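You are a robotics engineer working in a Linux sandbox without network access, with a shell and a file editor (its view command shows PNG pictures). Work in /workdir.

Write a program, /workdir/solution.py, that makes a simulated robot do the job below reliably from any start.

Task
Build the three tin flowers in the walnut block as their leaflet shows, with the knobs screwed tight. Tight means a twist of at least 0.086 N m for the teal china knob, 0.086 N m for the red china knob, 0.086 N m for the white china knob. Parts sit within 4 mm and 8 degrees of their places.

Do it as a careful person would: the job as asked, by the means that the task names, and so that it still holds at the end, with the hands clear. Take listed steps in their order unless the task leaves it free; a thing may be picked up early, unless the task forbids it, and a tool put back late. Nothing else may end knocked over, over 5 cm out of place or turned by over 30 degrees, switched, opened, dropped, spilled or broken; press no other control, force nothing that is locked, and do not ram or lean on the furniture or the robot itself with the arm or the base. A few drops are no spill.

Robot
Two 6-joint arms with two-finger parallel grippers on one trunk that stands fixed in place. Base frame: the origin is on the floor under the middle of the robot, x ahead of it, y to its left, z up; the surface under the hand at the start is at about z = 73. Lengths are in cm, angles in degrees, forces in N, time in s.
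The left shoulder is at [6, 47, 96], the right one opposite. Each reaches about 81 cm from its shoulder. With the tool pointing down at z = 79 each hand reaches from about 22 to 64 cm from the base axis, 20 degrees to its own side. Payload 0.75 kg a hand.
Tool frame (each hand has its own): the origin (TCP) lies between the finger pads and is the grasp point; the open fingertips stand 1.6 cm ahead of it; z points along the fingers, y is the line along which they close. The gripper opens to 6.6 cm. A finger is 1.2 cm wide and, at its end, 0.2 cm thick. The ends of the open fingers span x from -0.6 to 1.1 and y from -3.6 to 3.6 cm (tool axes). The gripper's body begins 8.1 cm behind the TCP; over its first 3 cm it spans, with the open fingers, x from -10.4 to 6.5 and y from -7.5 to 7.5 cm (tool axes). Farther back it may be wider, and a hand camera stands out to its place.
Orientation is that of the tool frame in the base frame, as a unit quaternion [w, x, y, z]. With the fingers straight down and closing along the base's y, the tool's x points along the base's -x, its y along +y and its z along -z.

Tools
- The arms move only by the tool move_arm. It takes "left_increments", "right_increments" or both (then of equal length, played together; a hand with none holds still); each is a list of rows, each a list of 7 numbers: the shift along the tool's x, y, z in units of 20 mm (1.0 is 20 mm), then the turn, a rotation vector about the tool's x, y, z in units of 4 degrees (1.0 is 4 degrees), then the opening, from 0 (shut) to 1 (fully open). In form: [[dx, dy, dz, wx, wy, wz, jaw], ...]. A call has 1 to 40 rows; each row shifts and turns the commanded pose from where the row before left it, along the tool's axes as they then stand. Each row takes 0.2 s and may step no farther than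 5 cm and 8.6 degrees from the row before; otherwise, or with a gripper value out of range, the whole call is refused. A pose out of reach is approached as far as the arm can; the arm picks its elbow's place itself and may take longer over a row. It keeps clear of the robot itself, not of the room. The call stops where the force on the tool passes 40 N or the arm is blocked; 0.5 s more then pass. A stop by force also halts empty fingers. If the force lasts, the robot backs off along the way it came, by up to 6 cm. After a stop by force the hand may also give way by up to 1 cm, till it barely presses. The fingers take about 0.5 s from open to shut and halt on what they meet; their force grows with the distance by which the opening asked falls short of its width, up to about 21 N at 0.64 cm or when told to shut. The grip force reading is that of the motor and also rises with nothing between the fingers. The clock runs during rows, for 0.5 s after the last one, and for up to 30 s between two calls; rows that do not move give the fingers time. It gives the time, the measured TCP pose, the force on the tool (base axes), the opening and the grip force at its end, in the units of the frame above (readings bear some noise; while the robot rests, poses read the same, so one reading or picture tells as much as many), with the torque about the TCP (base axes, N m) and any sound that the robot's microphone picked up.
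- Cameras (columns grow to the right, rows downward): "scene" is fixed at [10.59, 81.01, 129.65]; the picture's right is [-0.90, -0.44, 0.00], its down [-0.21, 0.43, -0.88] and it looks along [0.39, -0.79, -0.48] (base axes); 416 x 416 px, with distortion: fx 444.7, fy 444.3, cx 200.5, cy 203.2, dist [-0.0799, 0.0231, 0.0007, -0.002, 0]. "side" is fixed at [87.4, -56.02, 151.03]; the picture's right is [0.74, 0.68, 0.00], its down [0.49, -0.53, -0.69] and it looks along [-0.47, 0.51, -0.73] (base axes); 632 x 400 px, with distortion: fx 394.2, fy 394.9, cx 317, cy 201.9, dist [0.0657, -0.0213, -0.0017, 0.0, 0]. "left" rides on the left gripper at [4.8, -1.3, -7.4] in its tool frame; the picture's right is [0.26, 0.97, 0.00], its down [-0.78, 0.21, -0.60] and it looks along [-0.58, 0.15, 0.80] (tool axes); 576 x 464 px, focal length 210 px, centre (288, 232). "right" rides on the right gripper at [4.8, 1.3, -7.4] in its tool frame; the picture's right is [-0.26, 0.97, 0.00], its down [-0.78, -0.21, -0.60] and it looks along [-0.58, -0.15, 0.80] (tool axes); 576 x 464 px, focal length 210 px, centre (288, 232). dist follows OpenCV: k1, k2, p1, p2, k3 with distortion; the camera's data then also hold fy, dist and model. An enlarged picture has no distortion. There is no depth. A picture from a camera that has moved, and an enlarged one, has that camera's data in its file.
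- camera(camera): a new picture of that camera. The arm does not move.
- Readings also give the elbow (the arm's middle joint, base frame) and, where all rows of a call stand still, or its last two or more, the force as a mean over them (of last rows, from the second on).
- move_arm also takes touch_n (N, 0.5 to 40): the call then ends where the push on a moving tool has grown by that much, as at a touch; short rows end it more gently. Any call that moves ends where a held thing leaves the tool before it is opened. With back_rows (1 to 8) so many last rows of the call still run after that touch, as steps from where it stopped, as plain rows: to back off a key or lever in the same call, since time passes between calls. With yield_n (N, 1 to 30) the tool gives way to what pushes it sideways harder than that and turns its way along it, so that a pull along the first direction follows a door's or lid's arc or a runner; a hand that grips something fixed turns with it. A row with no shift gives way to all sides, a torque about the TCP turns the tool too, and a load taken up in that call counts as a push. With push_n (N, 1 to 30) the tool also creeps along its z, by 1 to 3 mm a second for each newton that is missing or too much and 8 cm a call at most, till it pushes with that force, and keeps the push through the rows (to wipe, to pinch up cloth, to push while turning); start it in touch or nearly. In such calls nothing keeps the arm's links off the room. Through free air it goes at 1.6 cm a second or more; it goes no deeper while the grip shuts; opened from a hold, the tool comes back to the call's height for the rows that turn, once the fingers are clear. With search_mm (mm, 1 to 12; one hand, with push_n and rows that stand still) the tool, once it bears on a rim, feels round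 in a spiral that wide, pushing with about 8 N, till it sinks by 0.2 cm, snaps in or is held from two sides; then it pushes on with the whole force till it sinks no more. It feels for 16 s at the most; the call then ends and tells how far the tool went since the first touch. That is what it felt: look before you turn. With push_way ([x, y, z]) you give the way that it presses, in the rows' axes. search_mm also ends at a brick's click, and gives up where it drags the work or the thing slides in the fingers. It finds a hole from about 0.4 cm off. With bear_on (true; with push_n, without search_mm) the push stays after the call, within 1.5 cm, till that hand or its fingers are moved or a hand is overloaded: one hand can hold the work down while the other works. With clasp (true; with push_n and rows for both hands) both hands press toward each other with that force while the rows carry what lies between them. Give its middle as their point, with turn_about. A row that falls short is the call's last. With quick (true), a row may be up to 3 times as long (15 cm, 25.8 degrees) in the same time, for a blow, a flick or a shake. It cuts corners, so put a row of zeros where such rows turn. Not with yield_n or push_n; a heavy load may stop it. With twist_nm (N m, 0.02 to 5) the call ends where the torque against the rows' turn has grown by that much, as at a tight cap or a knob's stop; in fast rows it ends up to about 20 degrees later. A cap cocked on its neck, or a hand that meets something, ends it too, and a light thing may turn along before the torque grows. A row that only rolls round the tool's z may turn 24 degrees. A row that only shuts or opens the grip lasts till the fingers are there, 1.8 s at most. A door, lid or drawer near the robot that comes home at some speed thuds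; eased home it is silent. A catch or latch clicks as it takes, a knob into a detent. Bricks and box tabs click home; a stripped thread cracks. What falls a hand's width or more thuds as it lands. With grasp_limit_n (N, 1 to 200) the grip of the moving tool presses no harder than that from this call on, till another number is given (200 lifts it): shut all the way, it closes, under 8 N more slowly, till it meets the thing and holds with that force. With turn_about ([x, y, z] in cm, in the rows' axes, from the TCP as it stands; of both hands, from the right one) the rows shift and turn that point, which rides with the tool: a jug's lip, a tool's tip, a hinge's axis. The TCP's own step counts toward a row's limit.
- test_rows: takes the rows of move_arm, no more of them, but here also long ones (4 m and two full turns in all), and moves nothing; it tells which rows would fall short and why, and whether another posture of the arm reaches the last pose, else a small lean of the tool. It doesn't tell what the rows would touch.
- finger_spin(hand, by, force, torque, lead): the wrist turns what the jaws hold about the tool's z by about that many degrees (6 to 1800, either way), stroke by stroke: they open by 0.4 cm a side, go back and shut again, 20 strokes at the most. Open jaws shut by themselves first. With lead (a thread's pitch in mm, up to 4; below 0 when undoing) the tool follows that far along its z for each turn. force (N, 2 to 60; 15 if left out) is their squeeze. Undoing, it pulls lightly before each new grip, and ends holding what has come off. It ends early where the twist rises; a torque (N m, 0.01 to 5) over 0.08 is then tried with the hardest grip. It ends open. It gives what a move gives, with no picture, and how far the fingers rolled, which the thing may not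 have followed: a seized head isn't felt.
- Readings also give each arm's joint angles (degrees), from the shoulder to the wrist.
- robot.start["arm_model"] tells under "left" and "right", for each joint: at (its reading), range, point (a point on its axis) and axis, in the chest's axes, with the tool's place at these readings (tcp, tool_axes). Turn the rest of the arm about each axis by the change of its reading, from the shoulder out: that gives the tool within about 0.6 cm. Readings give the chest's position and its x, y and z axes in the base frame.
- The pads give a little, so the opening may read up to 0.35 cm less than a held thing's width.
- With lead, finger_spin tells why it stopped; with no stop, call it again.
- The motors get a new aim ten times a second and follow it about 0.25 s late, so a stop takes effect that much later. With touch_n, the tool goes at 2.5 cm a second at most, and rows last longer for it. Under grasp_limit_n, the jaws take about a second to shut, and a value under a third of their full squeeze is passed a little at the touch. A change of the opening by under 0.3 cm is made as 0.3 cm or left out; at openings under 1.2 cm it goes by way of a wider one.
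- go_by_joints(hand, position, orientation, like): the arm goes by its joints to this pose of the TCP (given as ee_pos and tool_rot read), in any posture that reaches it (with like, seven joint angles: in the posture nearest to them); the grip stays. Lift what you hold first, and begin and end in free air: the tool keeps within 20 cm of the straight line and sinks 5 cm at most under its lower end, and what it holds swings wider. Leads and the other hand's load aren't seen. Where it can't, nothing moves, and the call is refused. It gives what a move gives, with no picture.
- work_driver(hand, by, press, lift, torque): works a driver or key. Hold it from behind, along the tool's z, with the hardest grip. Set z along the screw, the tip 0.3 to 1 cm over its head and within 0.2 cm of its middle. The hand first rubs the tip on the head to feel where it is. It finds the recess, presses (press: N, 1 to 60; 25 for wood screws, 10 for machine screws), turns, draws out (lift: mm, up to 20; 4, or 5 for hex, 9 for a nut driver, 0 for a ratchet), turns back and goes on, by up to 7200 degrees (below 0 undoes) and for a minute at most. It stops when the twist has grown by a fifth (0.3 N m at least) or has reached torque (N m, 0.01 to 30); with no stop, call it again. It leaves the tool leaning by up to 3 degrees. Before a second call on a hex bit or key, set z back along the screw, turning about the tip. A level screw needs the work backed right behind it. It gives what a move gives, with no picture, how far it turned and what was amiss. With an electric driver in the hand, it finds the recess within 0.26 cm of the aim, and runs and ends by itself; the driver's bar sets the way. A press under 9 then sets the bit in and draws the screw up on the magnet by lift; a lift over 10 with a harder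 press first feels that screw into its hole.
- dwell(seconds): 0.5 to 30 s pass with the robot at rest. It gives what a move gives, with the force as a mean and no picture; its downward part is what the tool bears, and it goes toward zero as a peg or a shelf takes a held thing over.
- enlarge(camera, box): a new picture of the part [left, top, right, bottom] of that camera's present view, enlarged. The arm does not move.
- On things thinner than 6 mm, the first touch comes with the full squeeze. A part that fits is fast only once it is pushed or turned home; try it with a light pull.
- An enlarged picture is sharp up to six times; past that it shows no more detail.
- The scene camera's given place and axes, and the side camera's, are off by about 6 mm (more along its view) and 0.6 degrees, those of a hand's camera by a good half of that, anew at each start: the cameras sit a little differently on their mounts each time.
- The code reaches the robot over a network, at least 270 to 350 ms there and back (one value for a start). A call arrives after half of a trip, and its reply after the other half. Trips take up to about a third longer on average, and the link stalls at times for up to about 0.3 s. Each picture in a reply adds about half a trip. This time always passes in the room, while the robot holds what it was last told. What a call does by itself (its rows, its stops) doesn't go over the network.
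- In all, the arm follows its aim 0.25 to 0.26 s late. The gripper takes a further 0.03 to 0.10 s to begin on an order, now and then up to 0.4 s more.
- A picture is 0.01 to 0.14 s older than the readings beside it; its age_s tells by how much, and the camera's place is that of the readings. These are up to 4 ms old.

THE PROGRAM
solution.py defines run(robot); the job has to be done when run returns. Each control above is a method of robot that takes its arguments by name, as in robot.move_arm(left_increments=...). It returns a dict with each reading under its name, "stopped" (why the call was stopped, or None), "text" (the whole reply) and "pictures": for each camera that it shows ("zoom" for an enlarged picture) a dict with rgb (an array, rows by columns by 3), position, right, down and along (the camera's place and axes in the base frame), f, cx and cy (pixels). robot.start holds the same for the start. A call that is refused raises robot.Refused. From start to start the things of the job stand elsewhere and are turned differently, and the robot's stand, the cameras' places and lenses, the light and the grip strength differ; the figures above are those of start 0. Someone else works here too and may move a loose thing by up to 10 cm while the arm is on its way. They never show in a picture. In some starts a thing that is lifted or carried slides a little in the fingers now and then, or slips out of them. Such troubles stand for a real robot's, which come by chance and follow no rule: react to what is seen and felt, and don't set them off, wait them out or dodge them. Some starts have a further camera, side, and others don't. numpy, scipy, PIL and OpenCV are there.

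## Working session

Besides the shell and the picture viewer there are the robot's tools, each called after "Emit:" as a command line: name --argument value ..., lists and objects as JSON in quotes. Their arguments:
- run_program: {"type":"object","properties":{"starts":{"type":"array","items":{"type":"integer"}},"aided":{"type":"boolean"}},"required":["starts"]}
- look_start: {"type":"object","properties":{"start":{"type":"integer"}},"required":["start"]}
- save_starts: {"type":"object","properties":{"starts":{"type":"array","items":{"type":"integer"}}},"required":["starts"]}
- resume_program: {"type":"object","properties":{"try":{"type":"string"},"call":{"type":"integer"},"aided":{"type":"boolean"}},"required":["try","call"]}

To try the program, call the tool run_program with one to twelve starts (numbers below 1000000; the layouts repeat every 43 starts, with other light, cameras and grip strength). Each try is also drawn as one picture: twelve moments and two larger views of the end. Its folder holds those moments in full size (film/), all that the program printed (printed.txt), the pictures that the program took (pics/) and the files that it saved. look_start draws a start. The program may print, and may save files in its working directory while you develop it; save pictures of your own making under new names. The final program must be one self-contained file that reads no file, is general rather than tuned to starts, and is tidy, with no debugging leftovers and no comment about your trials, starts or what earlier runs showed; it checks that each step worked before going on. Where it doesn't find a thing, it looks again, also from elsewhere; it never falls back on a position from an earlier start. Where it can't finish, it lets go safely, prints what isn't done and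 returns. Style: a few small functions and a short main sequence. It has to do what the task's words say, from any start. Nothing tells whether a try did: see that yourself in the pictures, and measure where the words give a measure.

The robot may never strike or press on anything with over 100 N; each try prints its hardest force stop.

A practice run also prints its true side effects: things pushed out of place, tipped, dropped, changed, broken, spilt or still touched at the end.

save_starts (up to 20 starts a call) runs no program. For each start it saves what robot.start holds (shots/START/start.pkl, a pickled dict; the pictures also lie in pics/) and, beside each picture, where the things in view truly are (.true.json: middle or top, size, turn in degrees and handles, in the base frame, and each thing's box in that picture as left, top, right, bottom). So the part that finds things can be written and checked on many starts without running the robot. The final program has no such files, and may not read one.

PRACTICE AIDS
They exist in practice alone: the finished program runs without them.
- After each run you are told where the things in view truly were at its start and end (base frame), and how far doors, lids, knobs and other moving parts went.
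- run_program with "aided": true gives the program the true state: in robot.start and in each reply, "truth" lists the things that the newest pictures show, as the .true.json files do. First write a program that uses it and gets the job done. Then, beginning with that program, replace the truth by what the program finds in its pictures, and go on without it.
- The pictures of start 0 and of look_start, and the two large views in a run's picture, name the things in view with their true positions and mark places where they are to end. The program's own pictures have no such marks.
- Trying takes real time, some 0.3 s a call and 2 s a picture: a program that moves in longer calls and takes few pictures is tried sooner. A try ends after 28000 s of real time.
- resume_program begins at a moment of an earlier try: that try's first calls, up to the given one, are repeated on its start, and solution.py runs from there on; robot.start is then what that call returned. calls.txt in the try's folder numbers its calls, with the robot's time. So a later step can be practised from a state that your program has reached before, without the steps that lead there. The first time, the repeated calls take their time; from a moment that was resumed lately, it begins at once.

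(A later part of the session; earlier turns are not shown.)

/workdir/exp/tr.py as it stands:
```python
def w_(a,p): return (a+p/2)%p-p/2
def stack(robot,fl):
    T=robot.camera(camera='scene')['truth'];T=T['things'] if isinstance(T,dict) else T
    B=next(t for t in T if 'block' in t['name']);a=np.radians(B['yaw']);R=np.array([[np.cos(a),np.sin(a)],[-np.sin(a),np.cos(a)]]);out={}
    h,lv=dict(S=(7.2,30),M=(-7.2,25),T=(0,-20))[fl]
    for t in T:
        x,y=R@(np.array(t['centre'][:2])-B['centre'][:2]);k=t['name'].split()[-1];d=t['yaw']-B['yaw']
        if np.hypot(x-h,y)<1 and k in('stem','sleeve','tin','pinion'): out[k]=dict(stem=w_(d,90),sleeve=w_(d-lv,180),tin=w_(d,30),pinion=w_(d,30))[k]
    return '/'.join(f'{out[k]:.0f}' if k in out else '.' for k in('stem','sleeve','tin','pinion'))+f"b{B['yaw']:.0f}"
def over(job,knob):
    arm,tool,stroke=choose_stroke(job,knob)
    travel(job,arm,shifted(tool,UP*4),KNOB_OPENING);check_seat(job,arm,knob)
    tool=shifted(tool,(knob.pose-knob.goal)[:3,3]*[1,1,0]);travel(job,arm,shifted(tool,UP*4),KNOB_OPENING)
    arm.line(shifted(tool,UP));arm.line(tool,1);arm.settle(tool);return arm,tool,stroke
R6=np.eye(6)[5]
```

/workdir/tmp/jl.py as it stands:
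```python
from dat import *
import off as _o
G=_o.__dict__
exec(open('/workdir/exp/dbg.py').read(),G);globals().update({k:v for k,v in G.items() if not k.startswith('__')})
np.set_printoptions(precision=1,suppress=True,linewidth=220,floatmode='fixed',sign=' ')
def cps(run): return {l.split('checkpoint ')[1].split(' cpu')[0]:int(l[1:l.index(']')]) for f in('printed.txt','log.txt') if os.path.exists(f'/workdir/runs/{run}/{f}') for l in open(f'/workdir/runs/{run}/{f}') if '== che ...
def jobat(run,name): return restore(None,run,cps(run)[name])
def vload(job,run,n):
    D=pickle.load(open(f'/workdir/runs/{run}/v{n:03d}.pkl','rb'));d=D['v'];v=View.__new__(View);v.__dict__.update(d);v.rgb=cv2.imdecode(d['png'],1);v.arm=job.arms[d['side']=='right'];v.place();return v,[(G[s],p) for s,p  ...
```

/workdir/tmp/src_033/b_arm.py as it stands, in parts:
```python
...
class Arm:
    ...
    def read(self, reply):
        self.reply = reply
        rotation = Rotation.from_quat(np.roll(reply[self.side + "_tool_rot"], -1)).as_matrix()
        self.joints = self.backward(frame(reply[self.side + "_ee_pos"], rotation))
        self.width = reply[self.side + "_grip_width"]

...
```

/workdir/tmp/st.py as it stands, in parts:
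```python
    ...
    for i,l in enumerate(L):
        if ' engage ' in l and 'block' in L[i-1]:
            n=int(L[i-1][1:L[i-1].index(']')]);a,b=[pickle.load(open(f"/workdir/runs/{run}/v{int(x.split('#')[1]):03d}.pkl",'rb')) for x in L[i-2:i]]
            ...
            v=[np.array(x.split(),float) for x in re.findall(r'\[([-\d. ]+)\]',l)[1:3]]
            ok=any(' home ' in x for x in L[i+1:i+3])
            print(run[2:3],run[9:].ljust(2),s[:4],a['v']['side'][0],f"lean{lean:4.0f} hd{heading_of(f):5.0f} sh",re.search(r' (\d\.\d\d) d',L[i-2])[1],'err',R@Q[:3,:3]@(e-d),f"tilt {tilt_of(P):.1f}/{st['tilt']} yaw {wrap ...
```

Emit:
run_program --starts '[96,109,112,93,91,105,87,106,88,89]' --aided true

```text
start 96: the program ran to its end; ended at 585 s after 327 calls; force stops 0; side effects: none; picture: runs/034_start96/film.png
truly, at the start (base frame, cm): walnut block middle [53.5, -7.6, 76.1], turned -178.0 degrees; middle stem middle [61.0, 31.0, 79.7], turned -90.0 degrees; leaf sleeve middle [44.3, 37.9, 74.1], turned -3.0 degrees; short green spindle middle [65.1, 24.6, 75.8], turned -127.0 degrees; copper tart tin middle [51.3, -42.3, 73.6], turned -165.0 degrees; dark pinion middle [38.7, -32.9, 74.8], turned -135.0 degrees; tall stem middle [61.0, 24.5, 81.3], turned -90.0 degrees; leaf sleeve middle [35.4, 6.8, 75.3], turned 120.0 degrees; long green spindle middle [62.9, 35.9, 77.4], turned 119.0 degrees; silver tart tin middle [60.2, -27.5, 74.8], turned -90.0 degrees; dark pinion middle [58.6, -15.6, 74.8], turned -170.0 degrees; short stem middle [61.0, 18.0, 78.1], turned -90.0 degrees; leaf sleeve middle [46.3, 17.4, 75.3], turned -83.0 degrees; brass tart tin middle [50.8, -31.9, 74.8], turned -89.0 degrees; dark pinion middle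 [53.5, -17.7, 74.8], turned -106.0 degrees; teal china knob middle [38.5, -5.1, 75.3], turned -49.0 degrees
truly, at the end (base frame, cm): walnut block middle [38.8, -3.4, 76.1], turned -96.0 degrees; middle stem middle [39.5, 3.7, 81.3], turned -95.0 degrees; leaf sleeve middle [44.3, 37.9, 74.1], turned -3.0 degrees; short green spindle middle [65.1, 24.6, 75.8], turned -127.0 degrees; copper tart tin middle [51.3, -42.3, 73.6], turned -165.0 degrees; dark pinion middle [38.7, -32.9, 74.8], turned -135.0 degrees; tall stem middle [38.8, -3.4, 82.9], turned -96.0 degrees; leaf sleeve middle [37.5, 15.6, 75.3], turned 135.0 degrees; long green spindle middle [62.9, 35.9, 77.4], turned 119.0 degrees; silver tart tin middle [60.2, -27.5, 74.8], turned -90.0 degrees; dark pinion middle [58.6, -15.6, 74.8], turned -170.0 degrees; short stem middle [38.1, -10.6, 79.7], turned 174.0 degrees; leaf sleeve middle [46.3, 17.4, 75.3], turned -83.0 degrees; brass tart tin middle [50.8, -31.9, 74.8], turned -89.0 degrees; dark pinion middle [53.5, -17.7, 74.8], turned -106.0 degrees; teal china knob middle [37.6, -22.6, 75.3], turned -61.0 degrees
Stopped, because test ends. Not done: short flower's leaf sleeve, middle flower's leaf sleeve, tall flower's leaf sleeve, middle flower's spindle, tall flower's spindle, brass tin, copper tin, silver tin, short flower's pinion, middle flower's pinion, tall flower's pinion, white knob, teal knob, red knob

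start 109: the program ran to its end; ended at 936 s after 492 calls; force stops 0; side effects: none; picture: runs/034_start109/film.png
truly, at the start (base frame, cm): walnut block middle [43.3, -1.1, 76.1], turned -180.0 degrees; middle stem middle [56.0, 36.0, 79.7], turned -90.0 degrees; leaf sleeve middle [32.4, 7.9, 75.3], turned 3.0 degrees; short green spindle middle [51.6, 39.8, 75.8], turned 20.0 degrees; copper tart tin middle [59.4, -29.8, 74.8], turned 55.0 degrees; dark pinion middle [58.4, -0.6, 74.8], turned 148.0 degrees; tall stem middle [56.0, 29.5, 81.3], turned -90.0 degrees; leaf sleeve middle [56.6, 17.7, 75.3], turned 113.0 degrees; long green spindle middle [44.4, 21.8, 77.4], turned -68.0 degrees; silver tart tin middle [36.6, -10.4, 74.8], turned 102.0 degrees; dark pinion middle [29.5, -19.0, 74.8], turned 32.0 degrees; short stem middle [56.0, 23.0, 78.1], turned -90.0 degrees; leaf sleeve middle [37.8, 11.9, 75.3], turned -16.0 degrees; brass tart tin middle [41.4, -32.7, 74.5], turned -29.0 degrees; dark pinion middle [58.4, -12.3, 74.8], turned -3.0 degrees; teal china knob middle [47.9, -9.9, 75.3], turned -90.0 degrees
truly, at the end (base frame, cm): walnut block middle [33.9, -3.0, 76.1], turned -93.0 degrees; middle stem middle [34.3, 4.2, 81.3], turned -93.0 degrees; leaf sleeve middle [32.5, 20.7, 75.3], turned 15.0 degrees; short green spindle middle [51.6, 39.8, 75.8], turned 20.0 degrees; copper tart tin middle [59.4, -29.8, 74.8], turned 55.0 degrees; dark pinion middle [58.4, -0.6, 74.8], turned 148.0 degrees; tall stem middle [33.9, -3.0, 82.9], turned -92.0 degrees; leaf sleeve middle [56.6, 17.7, 75.3], turned 113.0 degrees; long green spindle middle [44.4, 21.8, 77.4], turned -68.0 degrees; silver tart tin middle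 [43.3, -19.0, 74.8], turned 90.0 degrees; dark pinion middle [29.5, -19.0, 74.8], turned 32.0 degrees; short stem middle [33.5, -10.2, 79.7], turned 176.0 degrees; leaf sleeve middle [46.4, 15.7, 75.3], turned -16.0 degrees; brass tart tin middle [41.4, -32.8, 74.5], turned -29.0 degrees; dark pinion middle [58.4, -12.3, 74.8], turned -3.0 degrees; teal china knob middle [47.9, -9.9, 75.3], turned -90.0 degrees
Trouble: the tall flower's leaf sleeve is not where it was
Stopped, because test ends. Not done: short flower's leaf sleeve, middle flower's leaf sleeve, tall flower's leaf sleeve, middle flower's spindle, tall flower's spindle, brass tin, copper tin, silver tin, short flower's pinion, middle flower's pinion, tall flower's pinion, white knob, teal knob, red knob

start 112: the program ran to its end; ended at 757 s after 438 calls; force stops 3, the hardest at 40 N; side effects: none; picture: runs/034_start112/film.png
truly, at the start (base frame, cm): walnut block middle [41.9, -10.2, 76.1], turned -26.0 degrees; middle stem middle [56.0, 21.0, 79.7], turned -90.0 degrees; leaf sleeve middle [39.7, 24.7, 75.3], turned -49.0 degrees; short green spindle middle [35.0, 1.6, 75.8], turned -77.0 degrees; copper tart tin middle [59.4, -43.7, 74.8], turned 57.0 degrees; dark pinion middle [33.7, -40.7, 74.8], turned -171.0 degrees; tall stem middle [56.0, 14.5, 81.3], turned -90.0 degrees; leaf sleeve middle [52.4, 10.3, 75.3], turned 85.0 degrees; long green spindle middle [58.7, -8.0, 77.4], turned 174.0 degrees; silver tart tin middle [39.7, -28.9, 74.8], turned -99.0 degrees; dark pinion middle [40.2, -36.8, 74.8], turned -102.0 degrees; short stem middle [56.0, 8.0, 78.1], turned -90.0 degrees; leaf sleeve middle [32.6, 26.9, 75.3], turned -37.0 degrees; brass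 tart tin middle [49.8, -36.4, 74.8], turned 94.0 degrees; dark pinion middle [46.1, -46.8, 74.8], turned 66.0 degrees; teal china knob middle [48.6, -24.4, 75.3], turned -19.0 degrees
truly, at the end (base frame, cm): walnut block middle [34.1, -3.3, 76.1], turned -87.0 degrees; middle stem middle [33.7, 4.0, 81.3], turned -87.0 degrees; leaf sleeve middle [39.7, 24.7, 75.3], turned -49.0 degrees; short green spindle middle [35.0, 15.3, 75.8], turned -69.0 degrees; copper tart tin middle [59.4, -43.7, 74.8], turned 57.0 degrees; dark pinion middle [33.7, -40.7, 74.8], turned -171.0 degrees; tall stem middle [34.1, -3.3, 82.9], turned -87.0 degrees; leaf sleeve middle [52.4, 10.3, 75.3], turned 85.0 degrees; long green spindle middle [58.7, -8.0, 77.4], turned 174.0 degrees; silver tart tin middle [39.7, -28.9, 74.8], turned -99.0 degrees; dark pinion middle [40.2, -36.8, 74.8], turned -102.0 degrees; short stem middle [34.4, -10.5, 79.7], turned -177.0 degrees; leaf sleeve middle [32.6, 26.9, 75.3], turned -37.0 degrees; brass tart tin middle [49.8, -36.4, 74.8], turned 94.0 degrees; dark pinion middle [46.1, -46.8, 74.8], turned 66.0 degrees; teal china knob middle [48.6, -24.4, 75.3], turned -19.0 degrees
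Trouble: stopped in row 3 (left hand): the force on the tool passed its limit at 40 N (the readings are from after the stop); the commanded pose is now the measured one
Trouble: stopped in row 3 (left hand): the force on the tool passed its limit at 40 N (the readings are from after the stop); the commanded pose is now the measured one
Trouble: stopped in row 3 (left hand): the force on the tool passed its limit at 40 N (the readings are from after the stop); the commanded pose is now the measured one
Stopped, because test ends. Not done: short flower's leaf sleeve, middle flower's leaf sleeve, tall flower's leaf sleeve, middle flower's spindle, tall flower's spindle, brass tin, copper tin, silver tin, short flower's pinion, middle flower's pinion, tall flower's pinion, white knob, teal knob, red knob

start 93: the program ran to its end; ended at 627 s after 317 calls; force stops 0; side effects: none; picture: runs/034_start93/film.png
truly, at the start (base frame, cm): walnut block middle [46.4, -16.4, 76.1], turned 7.0 degrees; middle stem middle [56.0, 21.0, 79.7], turned -90.0 degrees; leaf sleeve middle [38.0, 8.9, 75.3], turned -7.0 degrees; short green spindle middle [46.2, -7.1, 75.8], turned 123.0 degrees; copper tart tin middle [54.4, -29.0, 74.8], turned 25.0 degrees; dark pinion middle [41.6, -32.8, 74.8], turned -28.0 degrees; tall stem middle [56.0, 14.5, 81.3], turned -90.0 degrees; leaf sleeve middle [36.1, 19.9, 75.3], turned -13.0 degrees; long green spindle middle [43.1, 17.6, 77.4], turned 12.0 degrees; silver tart tin middle [32.0, -41.7, 74.8], turned -131.0 degrees; dark pinion middle [39.3, -40.4, 74.8], turned 147.0 degrees; short stem middle [56.0, 8.0, 78.1], turned -90.0 degrees; leaf sleeve middle [47.7, 28.9, 73.8], turned 174.0 degrees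; brass tart tin middle [57.9, -39.7, 74.8], turned 158.0 degrees; dark pinion middle [48.5, -40.8, 74.8], turned 177.0 degrees; teal china knob middle [47.8, -29.6, 75.3], turned 177.0 degrees
truly, at the end (base frame, cm): walnut block middle [34.2, -3.1, 76.1], turned 87.0 degrees; middle stem middle [33.7, -10.2, 81.3], turned -94.0 degrees; leaf sleeve middle [32.6, 14.0, 75.3], turned 0.0 degrees; short green spindle middle [45.7, -52.0, 74.6], turned 71.0 degrees; copper tart tin middle [54.4, -29.0, 74.8], turned 25.0 degrees; dark pinion middle [41.6, -32.8, 74.8], turned -28.0 degrees; tall stem middle [34.1, -3.1, 82.9], turned -93.0 degrees; leaf sleeve middle [36.1, 19.9, 75.3], turned -13.0 degrees; long green spindle middle [43.1, 17.6, 77.4], turned 12.0 degrees; silver tart tin middle [32.0, -41.7, 74.8], turned -131.0 degrees; dark pinion middle [39.3, -40.4, 74.8], turned 147.0 degrees; short stem middle [34.6, 4.2, 79.7], turned 177.0 degrees; leaf sleeve middle [47.7, 28.9, 73.8], turned 174.0 degrees; brass tart tin middle [57.9, -39.7, 74.8], turned 158.0 degrees; dark pinion middle [48.5, -40.8, 74.8], turned 177.0 degrees; teal china knob middle [47.8, -29.6, 75.3], turned 177.0 degrees
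Stopped, because test ends. Not done: short flower's leaf sleeve, middle flower's leaf sleeve, tall flower's leaf sleeve, middle flower's spindle, tall flower's spindle, brass tin, copper tin, silver tin, short flower's pinion, middle flower's pinion, tall flower's pinion, white knob, teal knob, red knob

start 91: the program ran to its end; ended at 508 s after 262 calls; force stops 0; side effects: none; picture: runs/034_start91/film.png
truly, at the start (base frame, cm): walnut block middle [42.5, 0.0, 76.1], turned -90.0 degrees; middle stem middle [51.0, 31.0, 79.7], turned -90.0 degrees; leaf sleeve middle [29.1, 17.3, 75.3], turned 166.0 degrees; short green spindle middle [59.2, 27.4, 73.9], turned -81.0 degrees; copper tart tin middle [30.9, -36.8, 74.8], turned -15.0 degrees; dark pinion middle [54.9, -12.9, 74.8], turned -74.0 degrees; tall stem middle [51.0, 24.5, 81.3], turned -90.0 degrees; leaf sleeve middle [53.4, 10.2, 75.3], turned 86.0 degrees; long green spindle middle [47.4, 24.3, 77.4], turned -91.0 degrees; silver tart tin middle [48.4, -27.7, 74.8], turned 106.0 degrees; dark pinion middle [26.5, -10.4, 74.8], turned 58.0 degrees; short stem middle [51.0, 18.0, 78.1], turned -90.0 degrees; leaf sleeve middle [40.9, 15.5, 75.3], turned -146.0 degrees; brass tart tin middle [51.2, -44.7, 73.6], turned -126.0 degrees; dark pinion middle [31.6, -28.0, 74.8], turned 112.0 degrees; teal china knob middle [42.8, -16.1, 75.3], turned 55.0 degrees
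truly, at the end (base frame, cm): walnut block middle [32.5, -2.9, 76.1], turned -89.0 degrees; middle stem middle [32.4, 4.3, 81.3], turned -89.0 degrees; leaf sleeve middle [29.1, 17.3, 75.3], turned 166.0 degrees; short green spindle middle [59.2, 27.4, 74.0], turned -81.0 degrees; copper tart tin middle [30.9, -36.8, 74.8], turned -15.0 degrees; dark pinion middle [54.9, -12.9, 74.8], turned -75.0 degrees; tall stem middle [32.5, -3.0, 82.9], turned -89.0 degrees; leaf sleeve middle [53.4, 10.2, 75.3], turned 86.0 degrees; long green spindle middle [47.4, 24.3, 77.4], turned -91.0 degrees; silver tart tin middle [48.4, -27.7, 74.8], turned 106.0 degrees; dark pinion middle [38.4, -22.8, 74.8], turned 36.0 degrees; short stem middle [32.6, -10.1, 79.7], turned -179.0 degrees; leaf sleeve middle [40.9, 15.5, 75.3], turned -146.0 degrees; brass tart tin middle [51.2, -44.7, 73.6], turned -126.0 degrees; dark pinion middle [31.6, -28.0, 74.8], turned 112.0 degrees; teal china knob middle [42.8, -16.1, 75.3], turned 55.0 degrees
Stopped, because test ends. Not done: short flower's leaf sleeve, middle flower's leaf sleeve, tall flower's leaf sleeve, middle flower's spindle, tall flower's spindle, brass tin, copper tin, silver tin, short flower's pinion, middle flower's pinion, tall flower's pinion, white knob, teal knob, red knob

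start 105: the program ran to its end; ended at 566 s after 294 calls; force stops 0; side effects: none; picture: runs/034_start105/film.png
truly, at the start (base frame, cm): walnut block middle [53.8, -3.0, 76.1], turned -106.0 degrees; middle stem middle [56.0, 31.0, 79.7], turned -90.0 degrees; leaf sleeve middle [39.6, 5.2, 75.3], turned -115.0 degrees; short green spindle middle [52.6, 25.1, 75.8], turned -148.0 degrees; copper tart tin middle [47.0, -43.5, 73.6], turned -135.0 degrees; dark pinion middle [56.9, -35.7, 74.8], turned 14.0 degrees; tall stem middle [56.0, 24.5, 81.3], turned -90.0 degrees; leaf sleeve middle [30.7, 14.4, 75.3], turned 87.0 degrees; long green spindle middle [57.6, 36.3, 77.4], turned -106.0 degrees; silver tart tin middle [50.0, -24.5, 74.8], turned -123.0 degrees; dark pinion middle [42.2, -1.1, 74.8], turned -7.0 degrees; short stem middle [56.0, 18.0, 78.1], turned -90.0 degrees; leaf sleeve middle [31.6, 34.1, 75.3], turned -18.0 degrees; brass tart tin middle [33.6, -7.7, 74.8], turned 165.0 degrees; dark pinion middle [29.8, -27.0, 74.8], turned 83.0 degrees; teal china knob middle [35.8, -20.8, 75.3], turned -95.0 degrees
truly, at the end (base frame, cm): walnut block middle [34.3, -2.9, 76.1], turned -92.0 degrees; middle stem middle [34.5, 4.4, 81.3], turned -2.0 degrees; leaf sleeve middle [38.5, 15.7, 75.3], turned -105.0 degrees; short green spindle middle [52.6, 25.1, 75.8], turned -148.0 degrees; copper tart tin middle [47.0, -43.5, 73.6], turned -135.0 degrees; dark pinion middle [56.9, -35.7, 74.8], turned 14.0 degrees; tall stem middle [34.3, -2.9, 82.9], turned -92.0 degrees; leaf sleeve middle [30.7, 14.4, 75.3], turned 87.0 degrees; long green spindle middle [57.6, 36.3, 77.4], turned -106.0 degrees; silver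 tart tin middle [50.0, -24.5, 74.8], turned -123.0 degrees; dark pinion middle [57.5, -44.3, 73.6], turned -54.0 degrees; short stem middle [34.1, -10.1, 79.7], turned 178.0 degrees; leaf sleeve middle [31.6, 34.1, 75.3], turned -18.0 degrees; brass tart tin middle [39.6, -28.8, 74.8], turned 135.0 degrees; dark pinion middle [29.8, -27.0, 74.8], turned 83.0 degrees; teal china knob middle [35.8, -20.8, 75.3], turned -95.0 degrees
Stopped, because test ends. Not done: short flower's leaf sleeve, middle flower's leaf sleeve, tall flower's leaf sleeve, middle flower's spindle, tall flower's spindle, brass tin, copper tin, silver tin, short flower's pinion, middle flower's pinion, tall flower's pinion, white knob, teal knob, red knob

start 87: the program ran to its end; ended at 433 s after 229 calls; force stops 0; side effects: none; picture: runs/034_start87/film.png
truly, at the start (base frame, cm): walnut block middle [42.9, -1.1, 76.1], turned 129.0 degrees; middle stem middle [56.0, 31.0, 79.7], turned -90.0 degrees; leaf sleeve middle [42.0, 33.4, 75.3], turned 127.0 degrees; short green spindle middle [32.4, 35.0, 75.8], turned 13.0 degrees; copper tart tin middle [55.0, -16.5, 74.8], turned -90.0 degrees; dark pinion middle [44.9, -20.0, 74.8], turned 80.0 degrees; tall stem middle [56.0, 24.5, 81.3], turned -90.0 degrees; leaf sleeve middle [52.1, 15.4, 75.3], turned 110.0 degrees; long green spindle middle [60.2, 15.7, 77.4], turned 29.0 degrees; silver tart tin middle [39.9, -43.0, 73.6], turned -108.0 degrees; dark pinion middle [42.5, -25.7, 74.8], turned -95.0 degrees; short stem middle [56.0, 18.0, 78.1], turned -90.0 degrees; leaf sleeve middle [38.2, 25.7, 75.3], turned 163.0 degrees; brass tart tin middle [61.0, -37.0, 74.5], turned 114.0 degrees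; dark pinion middle [50.6, -43.9, 73.6], turned -60.0 degrees; teal china knob middle [58.9, -23.8, 75.3], turned 159.0 degrees
truly, at the end (base frame, cm): walnut block middle [34.1, -3.3, 76.1], turned 94.0 degrees; middle stem middle [34.7, -10.5, 81.3], turned -86.0 degrees; leaf sleeve middle [42.0, 33.4, 75.3], turned 127.0 degrees; short green spindle middle [32.4, 35.0, 75.8], turned 13.0 degrees; copper tart tin middle [55.0, -16.5, 74.8], turned -90.0 degrees; dark pinion middle [44.9, -20.0, 74.8], turned 80.0 degrees; tall stem middle [34.1, -3.3, 82.9], turned -86.0 degrees; leaf sleeve middle [52.1, 15.4, 75.3], turned 110.0 degrees; long green spindle middle [60.2, 15.7, 77.4], turned 29.0 degrees; silver tart tin middle [39.9, -43.0, 73.6], turned -108.0 degrees; dark pinion middle [42.5, -25.7, 74.8], turned -95.0 degrees; short stem middle [33.6, 3.9, 79.7], turned -86.0 degrees; leaf sleeve middle [38.2, 25.7, 75.3], turned 163.0 degrees; brass tart tin middle [61.0, -37.0, 74.5], turned 115.0 degrees; dark pinion middle [50.6, -43.9, 73.6], turned -60.0 degrees; teal china knob middle [58.9, -23.8, 75.3], turned 159.0 degrees
Stopped, because test ends. Not done: short flower's leaf sleeve, middle flower's leaf sleeve, tall flower's leaf sleeve, middle flower's spindle, tall flower's spindle, brass tin, copper tin, silver tin, short flower's pinion, middle flower's pinion, tall flower's pinion, white knob, teal knob, red knob

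start 106: the program ran to its end; ended at 552 s after 274 calls; force stops 0; side effects: none; picture: runs/034_start106/film.png
truly, at the start (base frame, cm): walnut block middle [48.9, -9.4, 76.1], turned 159.0 degrees; middle stem middle [56.0, 26.0, 79.7], turned -90.0 degrees; leaf sleeve middle [37.9, 33.5, 74.2], turned 78.0 degrees; short green spindle middle [31.2, 2.0, 75.8], turned -4.0 degrees; copper tart tin middle [34.8, -22.2, 74.8], turned 19.0 degrees; dark pinion middle [50.8, -30.9, 74.8], turned 133.0 degrees; tall stem middle [56.0, 19.5, 81.3], turned -90.0 degrees; leaf sleeve middle [43.1, 15.7, 75.3], turned 87.0 degrees; long green spindle middle [60.4, 19.9, 77.4], turned -14.0 degrees; silver tart tin middle [49.3, -47.3, 73.6], turned 34.0 degrees; dark pinion middle [41.5, -42.7, 74.4], turned 57.0 degrees; short stem middle [56.0, 13.0, 78.1], turned -90.0 degrees; leaf sleeve middle [39.4, 7.4, 75.3], turned 178.0 degrees; brass tart tin middle [60.5, -46.3, 73.6], turned -88.0 degrees; dark pinion middle [57.0, -32.5, 74.8], turned 22.0 degrees; teal china knob middle [43.0, -27.8, 75.3], turned -55.0 degrees
truly, at the end (base frame, cm): walnut block middle [34.2, -3.2, 76.1], turned 92.0 degrees; middle stem middle [34.4, -10.3, 81.3], turned -88.0 degrees; leaf sleeve middle [37.9, 33.6, 74.2], turned 78.0 degrees; short green spindle middle [33.6, 23.8, 75.8], turned 13.0 degrees; copper tart tin middle [34.8, -22.2, 74.8], turned 19.0 degrees; dark pinion middle [50.8, -30.9, 74.8], turned 133.0 degrees; tall stem middle [34.1, -3.1, 82.9], turned -88.0 degrees; leaf sleeve middle [43.1, 15.7, 75.3], turned 87.0 degrees; long green spindle middle [60.4, 19.9, 77.4], turned -14.0 degrees; silver tart tin middle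 [49.3, -47.3, 73.6], turned 34.0 degrees; dark pinion middle [41.5, -42.7, 74.4], turned 59.0 degrees; short stem middle [33.9, 4.0, 79.7], turned -89.0 degrees; leaf sleeve middle [35.0, 15.6, 75.3], turned -180.0 degrees; brass tart tin middle [60.5, -46.3, 73.6], turned -88.0 degrees; dark pinion middle [57.0, -32.5, 74.8], turned 22.0 degrees; teal china knob middle [43.0, -27.8, 75.3], turned -55.0 degrees
Stopped, because test ends. Not done: short flower's leaf sleeve, middle flower's leaf sleeve, tall flower's leaf sleeve, middle flower's spindle, tall flower's spindle, brass tin, copper tin, silver tin, short flower's pinion, middle flower's pinion, tall flower's pinion, white knob, teal knob, red knob

start 88: the program ran to its end; ended at 487 s after 252 calls; force stops 0; side effects: none; picture: runs/034_start88/film.png
truly, at the start (base frame, cm): walnut block middle [42.4, -4.9, 76.1], turned -89.0 degrees; middle stem middle [50.6, 26.2, 79.7], turned -89.0 degrees; leaf sleeve middle [37.7, 24.7, 75.3], turned 97.0 degrees; short green spindle middle [48.0, 30.4, 75.8], turned -139.0 degrees; copper tart tin middle [52.0, -33.9, 74.8], turned 1.0 degrees; dark pinion middle [52.9, -12.6, 74.8], turned -57.0 degrees; tall stem middle [50.7, 19.7, 81.3], turned -89.0 degrees; leaf sleeve middle [28.5, -2.9, 75.3], turned 22.0 degrees; long green spindle middle [50.0, 6.9, 77.4], turned 144.0 degrees; silver tart tin middle [26.9, -13.3, 74.8], turned 160.0 degrees; dark pinion middle [34.0, -8.8, 74.8], turned 140.0 degrees; short stem middle [50.7, 13.2, 78.1], turned -89.0 degrees; leaf sleeve middle [28.1, 30.5, 75.3], turned -106.0 degrees; brass tart tin middle [42.1, -30.6, 74.8], turned -166.0 degrees; dark pinion middle [40.0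, -21.1, 74.8], turned -153.0 degrees; teal china knob middle [42.8, -38.7, 75.3], turned 85.0 degrees
truly, at the end (base frame, cm): walnut block middle [33.6, -2.8, 76.1], turned -88.0 degrees; middle stem middle [33.3, 4.4, 81.3], turned -88.0 degrees; leaf sleeve middle [37.7, 24.7, 75.3], turned 97.0 degrees; short green spindle middle [48.0, 30.4, 75.8], turned -139.0 degrees; copper tart tin middle [52.0, -33.9, 74.8], turned 1.0 degrees; dark pinion middle [52.9, -12.6, 74.8], turned -57.0 degrees; tall stem middle [33.6, -2.8, 82.9], turned -178.0 degrees; leaf sleeve middle [28.4, 16.6, 75.3], turned 31.0 degrees; long green spindle middle [50.0, 6.9, 77.4], turned 144.0 degrees; silver tart tin middle [29.9, -21.8, 74.8], turned 151.0 degrees; dark pinion middle [49.3, -22.8, 74.8], turned 115.0 degrees; short stem middle [33.8, -10.0, 79.7], turned -178.0 degrees; leaf sleeve middle [28.1, 30.5, 75.3], turned -106.0 degrees; brass tart tin middle [42.1, -30.6, 74.8], turned -166.0 degrees; dark pinion middle [39.9, -21.1, 74.8], turned -153.0 degrees; teal china knob middle [42.8, -38.7, 75.3], turned 85.0 degrees
Stopped, because test ends. Not done: short flower's leaf sleeve, middle flower's leaf sleeve, tall flower's leaf sleeve, middle flower's spindle, tall flower's spindle, brass tin, copper tin, silver tin, short flower's pinion, middle flower's pinion, tall flower's pinion, white knob, teal knob, red knob

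start 89: the program ran to its end; ended at 746 s after 406 calls; force stops 0; side effects: none; picture: runs/034_start89/film.png
truly, at the start (base frame, cm): walnut block middle [47.5, 0.0, 76.1], turned -90.0 degrees; middle stem middle [56.0, 31.0, 79.7], turned -90.0 degrees; leaf sleeve middle [43.0, 20.5, 75.3], turned 106.0 degrees; short green spindle middle [57.9, 36.3, 75.8], turned 104.0 degrees; copper tart tin middle [57.2, -20.4, 74.8], turned -151.0 degrees; dark pinion middle [35.9, -3.1, 74.8], turned -168.0 degrees; tall stem middle [56.0, 24.5, 81.3], turned -90.0 degrees; leaf sleeve middle [40.4, 33.7, 75.3], turned 157.0 degrees; long green spindle middle [33.3, 35.4, 77.4], turned -15.0 degrees; silver tart tin middle [56.7, -34.9, 74.8], turned -32.0 degrees; dark pinion middle [59.4, -11.1, 74.8], turned 88.0 degrees; short stem middle [56.0, 18.0, 78.1], turned -90.0 degrees; leaf sleeve middle [32.5, 11.6, 75.3], turned 33.0 degrees; brass tart tin middle [46.5, -36.5, 74.8], turned -95.0 degrees; dark pinion middle [38.5, -36.1, 74.8], turned 104.0 degrees; teal china knob middle [28.9, -10.9, 75.3], turned 10.0 degrees
truly, at the end (base frame, cm): walnut block middle [34.3, -2.8, 76.1], turned -88.0 degrees; middle stem middle [34.2, 4.4, 81.3], turned -179.0 degrees; leaf sleeve middle [43.0, 20.5, 75.3], turned 106.0 degrees; short green spindle middle [57.9, 36.3, 75.8], turned 104.0 degrees; copper tart tin middle [57.2, -20.4, 74.8], turned -151.0 degrees; dark pinion middle [38.4, -21.7, 74.8], turned 171.0 degrees; tall stem middle [34.3, -2.8, 82.9], turned -88.0 degrees; leaf sleeve middle [40.4, 33.7, 75.3], turned 157.0 degrees; long green spindle middle [33.3, 35.4, 77.4], turned -15.0 degrees; silver tart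 tin middle [56.7, -34.9, 74.8], turned -32.0 degrees; dark pinion middle [59.4, -11.1, 74.8], turned 89.0 degrees; short stem middle [34.5, -10.0, 79.7], turned -179.0 degrees; leaf sleeve middle [32.7, 16.7, 75.3], turned 45.0 degrees; brass tart tin middle [46.5, -36.5, 74.8], turned -95.0 degrees; dark pinion middle [38.5, -36.1, 74.8], turned 104.0 degrees; teal china knob middle [42.1, -45.6, 74.1], turned -43.0 degrees
Trouble: the teal knob is not where it was
Stopped, because test ends. Not done: short flower's leaf sleeve, middle flower's leaf sleeve, tall flower's leaf sleeve, middle flower's spindle, tall flower's spindle, brass tin, copper tin, silver tin, short flower's pinion, middle flower's pinion, tall flower's pinion, white knob, teal knob, red knob
```

```bash
cd /workdir; ls -d runs/034*; for r in runs/034*; do echo "== $r"; grep -E "drag |pinch|slipped|TROUBLE|checkpoint (block|tall)" $r/log.txt | cut -c1-110; done; cd tmp; python3 st.py $(cd ../runs; ls -d 034*) 2>&1 | tail -3
```

```text
runs/034_start105
runs/034_start106
runs/034_start109
runs/034_start112
runs/034_start87
runs/034_start88
runs/034_start89
runs/034_start91
runs/034_start93
runs/034_start96
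== runs/034_start105
[193] drag right 10 11 (1 1 0) 
[202]    pinch 5.90 [ 0.16  0.21 -0.27] 
[214] == checkpoint block cpu 50 t 393.9 
[293] == checkpoint tall stem cpu 64 t 559.5 
== runs/034_start106
[176] drag right 11 12 (1 0 0) 
[186]    pinch 5.89 [ 0.16  0.2  -0.13] 
[201] == checkpoint block cpu 45 t 392.5 
[273] == checkpoint tall stem cpu 57 t 543.7 
== runs/034_start109
[162] TROUBLE the tall flower's leaf sleeve is not where it was ((left [-46.84  35.37  87.16  -0.12  59.44 -30
[321] drag right 14 15 (1 0 0) 
[330]    pinch 5.91 [ 0.2   0.19 -0.17] 
[336] drag right 13 14 (1 0 0) 
[343]    pinch 5.91 [ 0.16  0.14 -0.12] 
[349] drag right 12 13 (1 0 0) 
[354]    pinch 5.91 [ 0.02  0.07 -0.12] 
[357]    slipped 
[360] drag right 11 12 (1 0 0) 
[365]    pinch 5.91 [ 0.02  0.12 -0.09] 
[368]    slipped 
[371] drag left 10 11 (1 1 0) 
[378]    pinch 5.91 [ 0.13 -0.28 -0.31] 
[385] drag right 7 8 (1 1 0) 
[393]    pinch 5.91 [ 0.07  0.09 -0.21] 
[399] drag right 5 6 (1 1 0) 
[405]    pinch 5.91 [ 0.06  0.07 -0.24] 
[410] drag left 4 5 (0 1 0) 
[420]    pinch 5.91 [ 0.16 -0.14 -0.31] 
[429] == checkpoint block cpu 80 t 792.5 
[491] == checkpoint tall stem cpu 97 t 929.3 
== runs/034_start112
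[153] drag left 1 11 (0 0 1) 
[159]    pinch 5.90 [ 0.02 -0.28 -0.33] 
[165] drag left 2 10 (0 0 0) 
[170]    pinch 5.90 [ 0.07 -0.09 -0.36] 
[177] drag left 1 8 (0 0 0) 
[184]    pinch 5.90 [ 0.01 -0.09 -0.36] 
[190] drag right 5 6 (0 1 0) 
[191] TROUBLE stopped in row 3 (left hand): the force on the tool passed its limit at 40 N (the readings are f
[194] TROUBLE stopped in row 3 (left hand): the force on the tool passed its limit at 40 N (the readings are f
[197] TROUBLE stopped in row 3 (left hand): the force on the tool passed its limit at 40 N (the readings are f
[336] drag right 5 6 (0 1 0) 
[342]    pinch 5.90 [ 0.28  0.25 -0.09] 
[352] drag left 0 1 (0 1 0) 
[358]    pinch 5.90 [ 0.06 -0.08 -0.35] 
[363] == checkpoint block cpu 73 t 610.5 
[437] == checkpoint tall stem cpu 86 t 750.5 
== runs/034_start87
[151] drag right 6 7 (1 0 0) 
[159]    pinch 5.90 [ 0.13  0.07 -0.15] 
[169] == checkpoint block cpu 42 t 296.7 
[228] == checkpoint tall stem cpu 53 t 424.8 
== runs/034_start88
[177] drag left 5 6 (0 1 0) 
[187]    pinch 5.90 [ 0.07 -0.14 -0.29] 
[195] == checkpoint block cpu 46 t 362.5 
[251] == checkpoint tall stem cpu 58 t 478.9 
== runs/034_start89
[169] TROUBLE the teal knob is not where it was ((right [ 57.44  28.46 100.7    1.38  50.42 -14.47] 3.78)) 
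[324] drag left 7 8 (0 1 0) 
[331]    pinch 5.91 [ 0.08 -0.16 -0.24] 
[341] == checkpoint block cpu 76 t 601.4 
[405] == checkpoint tall stem cpu 92 t 739.6 
== runs/034_start91
[179] drag left 5 6 (0 1 0) 
[185]    pinch 5.92 [ 0.17 -0.18 -0.25] 
[194] == checkpoint block cpu 50 t 367.0 
[261] == checkpoint tall stem cpu 62 t 499.7 
== runs/034_start93
[182] drag right 13 14 (0 0 0) 
[189]    pinch 5.89 [ 0.08  0.14 -0.25] 
[207] == checkpoint block cpu 48 t 405.1 
[316] == checkpoint tall stem cpu 62 t 619.9 
== runs/034_start96
[168] drag right 14 15 (1 0 0) 
[176]    pinch 5.89 [ 0.27  0.16 -0.26] 
[180]    slipped 
[183] drag right 12 13 (1 0 0) 
[192]    pinch 5.89 [ 0.22  0.06 -0.24] 
[198] drag left 11 12 (1 1 1) 
[208]    pinch 5.89 [ 0.08 -0.16 -0.15] 
[223] == checkpoint block cpu 45 t 389.2 
[326] == checkpoint tall stem cpu 56 t 578.9 
```

```bash
cd /workdir; sed -n '/^\[177\]/,/^\[336\]/p' runs/034_start112/log.txt | cut -c1-260; sed -n 186,200p runs/034_start112/calls.txt; for r in runs/034*; do echo "== $r"; awk '/checkpoint block/{f=1} f' $r/log.txt | grep -E "pick |seat |engage|home|above" | cut -c1-100 | sed 's/  */ /g' | awk '/pick/{printf "\n%s %s %s lean %s:",$3,$4,$5,$(NF-2)} /seat/{printf " [hd %.0f]",$NF} /engage/{printf " e"} /home/{printf " HOME"}'; echo; done
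```

```text
[177]    base block 0.66 d[ 0.17  0.16 -0.01] r[0.  0.  2.4]  #6
[177] drag left 1 8 (0 0 0) 
[179]    base block 0.77 d[ 0.01  0.02 -0.01] r[ 0.  -0.   0.1]  #7
[184]    pinch 5.90 [ 0.01 -0.09 -0.36] 
[185]    dragged d[ 0.37 -0.26 -0.33] r[-0.2 -0.4  1.4] 5.90 0.01 
[186]    dragged d[ 0.44 -0.4  -0.27] r[-0.3 -0.7  1.4] 5.90 0.05 
[187]    dragged d[ 0.49 -0.3  -0.24] r[ 0.  -0.6  1.7] 5.90 0.09 
[190]    base block 0.66 d[ 0.15  0.12 -0.01] r[0.  0.  1.8]  #8
[190] drag right 5 6 (0 1 0) 
[191] TROUBLE stopped in row 3 (left hand): the force on the tool passed its limit at 40 N (the readings are from after the stop); the commanded pose is now the measured one ((left [-45.14  59.12  34.87 -35.18  94.26  94.93] 6.59)) 
[194] TROUBLE stopped in row 3 (left hand): the force on the tool passed its limit at 40 N (the readings are from after the stop); the commanded pose is now the measured one ((left [-42.48  56.46  34.3  -34.7   99.21  91.56] 6.59)) 
[197] TROUBLE stopped in row 3 (left hand): the force on the tool passed its limit at 40 N (the readings are from after the stop); the commanded pose is now the measured one ((left [-39.99  53.89  33.57 -33.78 103.85  88.03] 6.59)) 
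[336] surveyed block [-5.41  3.7  -0.  ] -54.57 missing () tilted () 
186 313.6 s move_arm
187 315.4 s move_arm
188 316.6 s move_arm
189 318.6 s move_arm
190 318.9 s camera
191 321.3 s move_arm
192 322.5 s move_arm
193 324.4 s move_arm
194 325.7 s move_arm
195 326.9 s move_arm
196 328.7 s move_arm
197 330.0 s move_arm
198 331.2 s move_arm
199 333.0 s move_arm
200 338.7 s move_arm
== runs/034_start105

short stem left lean 22.50: [hd -62] e e HOME
middle stem left lean 0.00: [hd -136] e [hd -46] e HOME
tall stem left lean -7.50: [hd 87] e HOME
== runs/034_start106

short stem left lean 22.50: [hd 16] e HOME
middle stem left lean 22.50: [hd -57] e e HOME
tall stem left lean -7.50: [hd -178] e HOME
== runs/034_start109

short stem left lean 22.50: [hd -63] e HOME
middle stem left lean 0.00: [hd -138] e HOME
tall stem left lean -7.50: [hd 57] e HOME
== runs/034_start112

short stem left lean 30.00: [hd -88] e [hd -87] e HOME
middle stem left lean 7.50: [hd -43] e HOME
tall stem left lean 15.00: [hd -26] e HOME
== runs/034_start87

short stem left lean -7.50: [hd -145] e HOME
middle stem left lean 22.50: [hd -55] e e HOME
tall stem left lean -7.50: [hd -177] e HOME
== runs/034_start88

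short stem left lean 22.50: [hd -58] e HOME
middle stem left lean 0.00: [hd -133] e HOME
tall stem left lean -7.50: [hd -179] e HOME
== runs/034_start89

short stem left lean 22.50: [hd -59] e HOME
middle stem left lean 0.00: [hd -150] e HOME
tall stem left lean -7.50: [hd 90] e HOME
== runs/034_start91

short stem left lean 22.50: [hd -60] e HOME
middle stem left lean 0.00: [hd -60] e HOME
tall stem left lean -7.50: [hd 179] e HOME
== runs/034_start93

short stem left lean 30.00: [hd -4] e [hd -94] e HOME
middle stem left lean 22.50: [hd -65] e [hd -65] e e [hd -65] e [hd -65] e HOME
tall stem left lean 15.00: [hd -32] e HOME
== runs/034_start96

short stem left lean 30.00: [hd -81] e [hd -80] e [hd -82] e HOME
middle stem left lean 7.50: [hd -35] e HOME
tall stem left lean 22.50: [hd -66] e [hd -66] e HOME
```

```bash
cd /workdir/tmp; python3 - <<'EOF'
s=open('st.py').read()
s=s.replace("if ' engage ' in l and","if ' above ' in l and").replace("v=[np.array(x.split(),float) for x in re.findall(r'\\[([-\\d. ]+)\\]',l)[1:3]]","v=[np.array(re.findall(r'\\[([-\\d. ]+)\\]',x)[1].split(),float) for x in L[i:i+2]]").replace("L[i+1:i+3]","L[i+1:i+4]")
open('st.py','w').write(s)
EOF
export OMP_NUM_THREADS=1; python3 st.py $(cd ../runs; ls -d 034*) 2>&1 | sort -k5,5 -k6,6n | cut -c1-190
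```

```text
4 109 TALL l lean  -8 hd   57 sh 0.84 err [-0.05 -0.05  0.03] tilt 0.8/1 yaw -0.2 ab [ 0.04  0.01  0.67] end [ 0.06 -0.08 -1.00] OK
4 105 TALL l lean  -7 hd   87 sh 0.76 err [ 0.01 -0.02 -0.09] tilt 0.3/0 yaw -0.6 ab [-0.04  0.02  0.48] end [ 0.13  0.07 -0.71] OK
4 87 SHOR l lean  -7 hd -145 sh 0.73 err [-0.05 -0.00 -0.06] tilt 0.5/1 yaw -0.6 ab [ 0.01  0.01  0.57] end [ 0.02 -0.01 -0.73] OK
4 87 TALL l lean  -7 hd -177 sh 0.78 err [-0.02  0.04  0.03] tilt 0.4/0 yaw -0.5 ab [ 0.03 -0.04  0.34] end [ 0.01 -0.00 -0.77] OK
4 88 TALL l lean  -7 hd -179 sh 0.84 err [ 0.05  0.02  0.05] tilt 0.6/1 yaw  1.2 ab [ 0.01 -0.03  0.47] end [ 0.05 -0.12 -0.97] OK
4 89 TALL l lean  -7 hd   89 sh 0.72 err [ 0.13  0.14 -0.13] tilt 3.4/4 yaw  0.7 ab [-0.01 -0.01  0.52] end [-0.11 -0.02 -0.91] OK
4 91 TALL l lean  -7 hd  180 sh 0.81 err [ 0.09  0.02 -0.03] tilt 0.3/0 yaw  0.5 ab [-0.05 -0.02  0.36] end [ 0.02 -0.04 -0.89] OK
4 106 TALL l lean  -6 hd -179 sh 0.81 err [-0.03  0.01  0.06] tilt 0.5/1 yaw -0.4 ab [-0.15  0.24  0.71] end [ 0.05 -0.06 -0.75] OK
4 89 MIDD l lean  -1 hd -150 sh 0.78 err [ 0.03  0.01 -0.07] tilt 0.1/0 yaw  0.8 ab [-0.05 -0.01  0.41] end [ 0.02  0.08 -0.75] OK
4 105 MIDD l lean   0 hd  -46 sh 0.78 err [ 0.09  0.00 -0.10] tilt 0.4/1 yaw -0.8 ab [ 0.29 -0.11  0.72] end [-0.07  0.03 -0.77] OK
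4 105 MIDD l lean   0 hd -136 sh 0.73 err [ 0.07  0.03 -0.09] tilt 0.3/0 yaw -0.2 ab [ 0.01  0.04  0.63] end [ 0.10  0.29 -0.16] 
4 109 MIDD l lean  -0 hd -137 sh 0.81 err [-0.00  0.10  0.00] tilt 0.3/0 yaw  0.3 ab [-0.04  0.03  0.59] end [ 0.00 -0.07 -0.65] OK
4 88 MIDD l lean  -0 hd -133 sh 0.80 err [ 0.01  0.07 -0.05] tilt 0.1/0 yaw -1.1 ab [-0.04  0.03  0.64] end [-0.03  0.09 -0.76] OK
4 91 MIDD l lean   0 hd  -60 sh 0.78 err [-0.01 -0.04 -0.06] tilt 0.9/0 yaw  0.8 ab [ 0.04  0.06  0.45] end [ 0.09  0.00 -0.77] OK
4 112 MIDD l lean   7 hd  -43 sh 0.77 err [ 0.10  0.04  0.01] tilt 0.3/0 yaw  1.0 ab [ 0.04 -0.02  0.62] end [ 0.10 -0.00 -0.63] OK
4 96 MIDD l lean   8 hd  -35 sh 0.88 err [-0.05  0.05 -0.02] tilt 1.1/1 yaw -1.1 ab [ 0.09 -0.04  0.45] end [ 0.03 -0.02 -0.78] OK
4 93 TALL l lean  14 hd  -32 sh 0.87 err [ 0.16  0.02 -0.07] tilt 0.3/0 yaw -0.1 ab [-0.01 -0.06  0.57] end [ 0.07 -0.00 -0.83] OK
4 112 TALL l lean  15 hd  -27 sh 0.82 err [ 0.10 -0.04  0.08] tilt 0.4/0 yaw -1.2 ab [ 0.22 -0.08  0.72] end [-0.00  0.03 -0.56] OK
4 93 MIDD l lean  21 hd  -65 sh 0.83 err [ 0.12  0.03 -0.09] tilt 0.3/1 yaw  1.2 ab [ 0.02 -0.01  0.57] end [ 0.15 -0.03 -0.35] 
4 93 MIDD l lean  21 hd  -65 sh 0.83 err [ 0.12  0.07 -0.09] tilt 0.5/0 yaw  0.4 ab [-0.17  0.00  0.28] end [ 0.10  0.02 -0.09] 
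4 93 MIDD l lean  21 hd  -65 sh 0.84 err [ 0.10  0.10 -0.06] tilt 0.3/1 yaw  1.5 ab [ 0.04  0.01  0.65] end [ 0.13 -0.01 -0.69] OK
4 106 MIDD l lean  22 hd  -57 sh 0.85 err [ 0.04 -0.02 -0.05] tilt 0.6/0 yaw -0.2 ab [ 0.02 -0.02  0.53] end [ 0.05 -0.01 -0.48] OK
4 106 SHOR l lean  22 hd   16 sh 0.83 err [ 0.15 -0.01 -0.02] tilt 0.4/0 yaw  1.9 ab [-0.06  0.06  0.49] end [ 0.03  0.00 -0.69] OK
4 109 SHOR l lean  22 hd  -63 sh 0.77 err [ 0.12  0.08  0.01] tilt 0.3/0 yaw  2.0 ab [ 0.11 -0.10  0.61] end [ 0.15 -0.02 -0.85] OK
4 87 MIDD l lean  22 hd  -55 sh 0.80 err [ 0.07 -0.03 -0.09] tilt 0.6/1 yaw  0.8 ab [ 0.02 -0.04  0.62] end [ 0.06  0.05 -0.47] OK
4 88 SHOR l lean  22 hd  -58 sh 0.77 err [ 0.12  0.00 -0.14] tilt 0.5/0 yaw  1.0 ab [-0.02  0.00  0.59] end [ 0.08 -0.04 -0.74] OK
4 93 MIDD l lean  22 hd  -65 sh 0.81 err [ 0.11  0.09 -0.14] tilt 0.5/0 yaw  0.9 ab [ 0.00 -0.02  0.53] end [ 0.02  0.00 -0.22] 
4 96 TALL l lean  22 hd  -66 sh 0.82 err [-0.08  0.03 -0.09] tilt 2.0/3 yaw  0.5 ab [-0.15 -0.01  0.29] end [ 0.21  0.04 -0.52] OK
4 96 TALL l lean  22 hd  -66 sh 0.84 err [ 0.05  0.06 -0.06] tilt 0.0/0 yaw  0.2 ab [ 0.09  0.12  0.63] end [ 0.44  0.05 -0.09] 
4 105 SHOR l lean  23 hd  -63 sh 0.72 err [ 0.17 -0.03 -0.05] tilt 0.7/1 yaw  1.7 ab [-0.08 -0.04  0.57] end [ 0.08 -0.01 -0.38] OK
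4 89 SHOR l lean  23 hd  -59 sh 0.78 err [ 0.23  0.14 -0.12] tilt 0.8/1 yaw  1.9 ab [-0.02  0.03  0.33] end [ 0.04  0.02 -0.63] OK
4 91 SHOR l lean  23 hd  -61 sh 0.70 err [ 0.18  0.03 -0.05] tilt 0.4/1 yaw  2.2 ab [-0.06 -0.04  0.36] end [ 0.13  0.07 -0.55] OK
4 112 SHOR l lean  28 hd  -87 sh 0.77 err [ 0.10  0.05 -0.03] tilt 1.2/3 yaw -0.1 ab [ 0.03  0.05  0.54] end [ 0.14 -0.03 -0.61] OK
4 93 SHOR l lean  28 hd  -95 sh 0.76 err [ 0.12  0.08 -0.08] tilt 0.2/0 yaw  0.6 ab [-0.01 -0.02  0.49] end [ 0.05  0.02 -0.92] OK
4 93 SHOR l lean  29 hd   -4 sh 0.81 err [ 0.10 -0.02 -0.05] tilt 0.4/1 yaw  1.3 ab [ 0.09 -0.05  0.58] end [ 0.15 -0.12 -0.20] 
4 96 SHOR l lean  29 hd  -81 sh 0.74 err [ 0.00  0.01 -0.13] tilt 1.8/3 yaw -0.7 ab [-0.24 -0.07  0.01] end [ 0.07 -0.01 -0.15] 
4 112 SHOR l lean  30 hd  -88 sh 0.73 err [ 0.03  0.06 -0.03] tilt 1.4/1 yaw  0.3 ab [ 0.01  0.07  0.38] end [ 0.34  0.09 -0.09] 
4 96 SHOR l lean  30 hd  -81 sh 0.78 err [ 0.01  0.06 -0.07] tilt 0.6/1 yaw  0.5 ab [ 0.05  0.09  0.54] end [ 0.14  0.12 -0.04] 
4 96 SHOR l lean  31 hd  -82 sh 0.76 err [ 0.02 -0.00 -0.12] tilt 0.5/2 yaw -0.5 ab [ 0.14  0.03  0.58] end [ 0.00 -0.04 -0.89] OK
```

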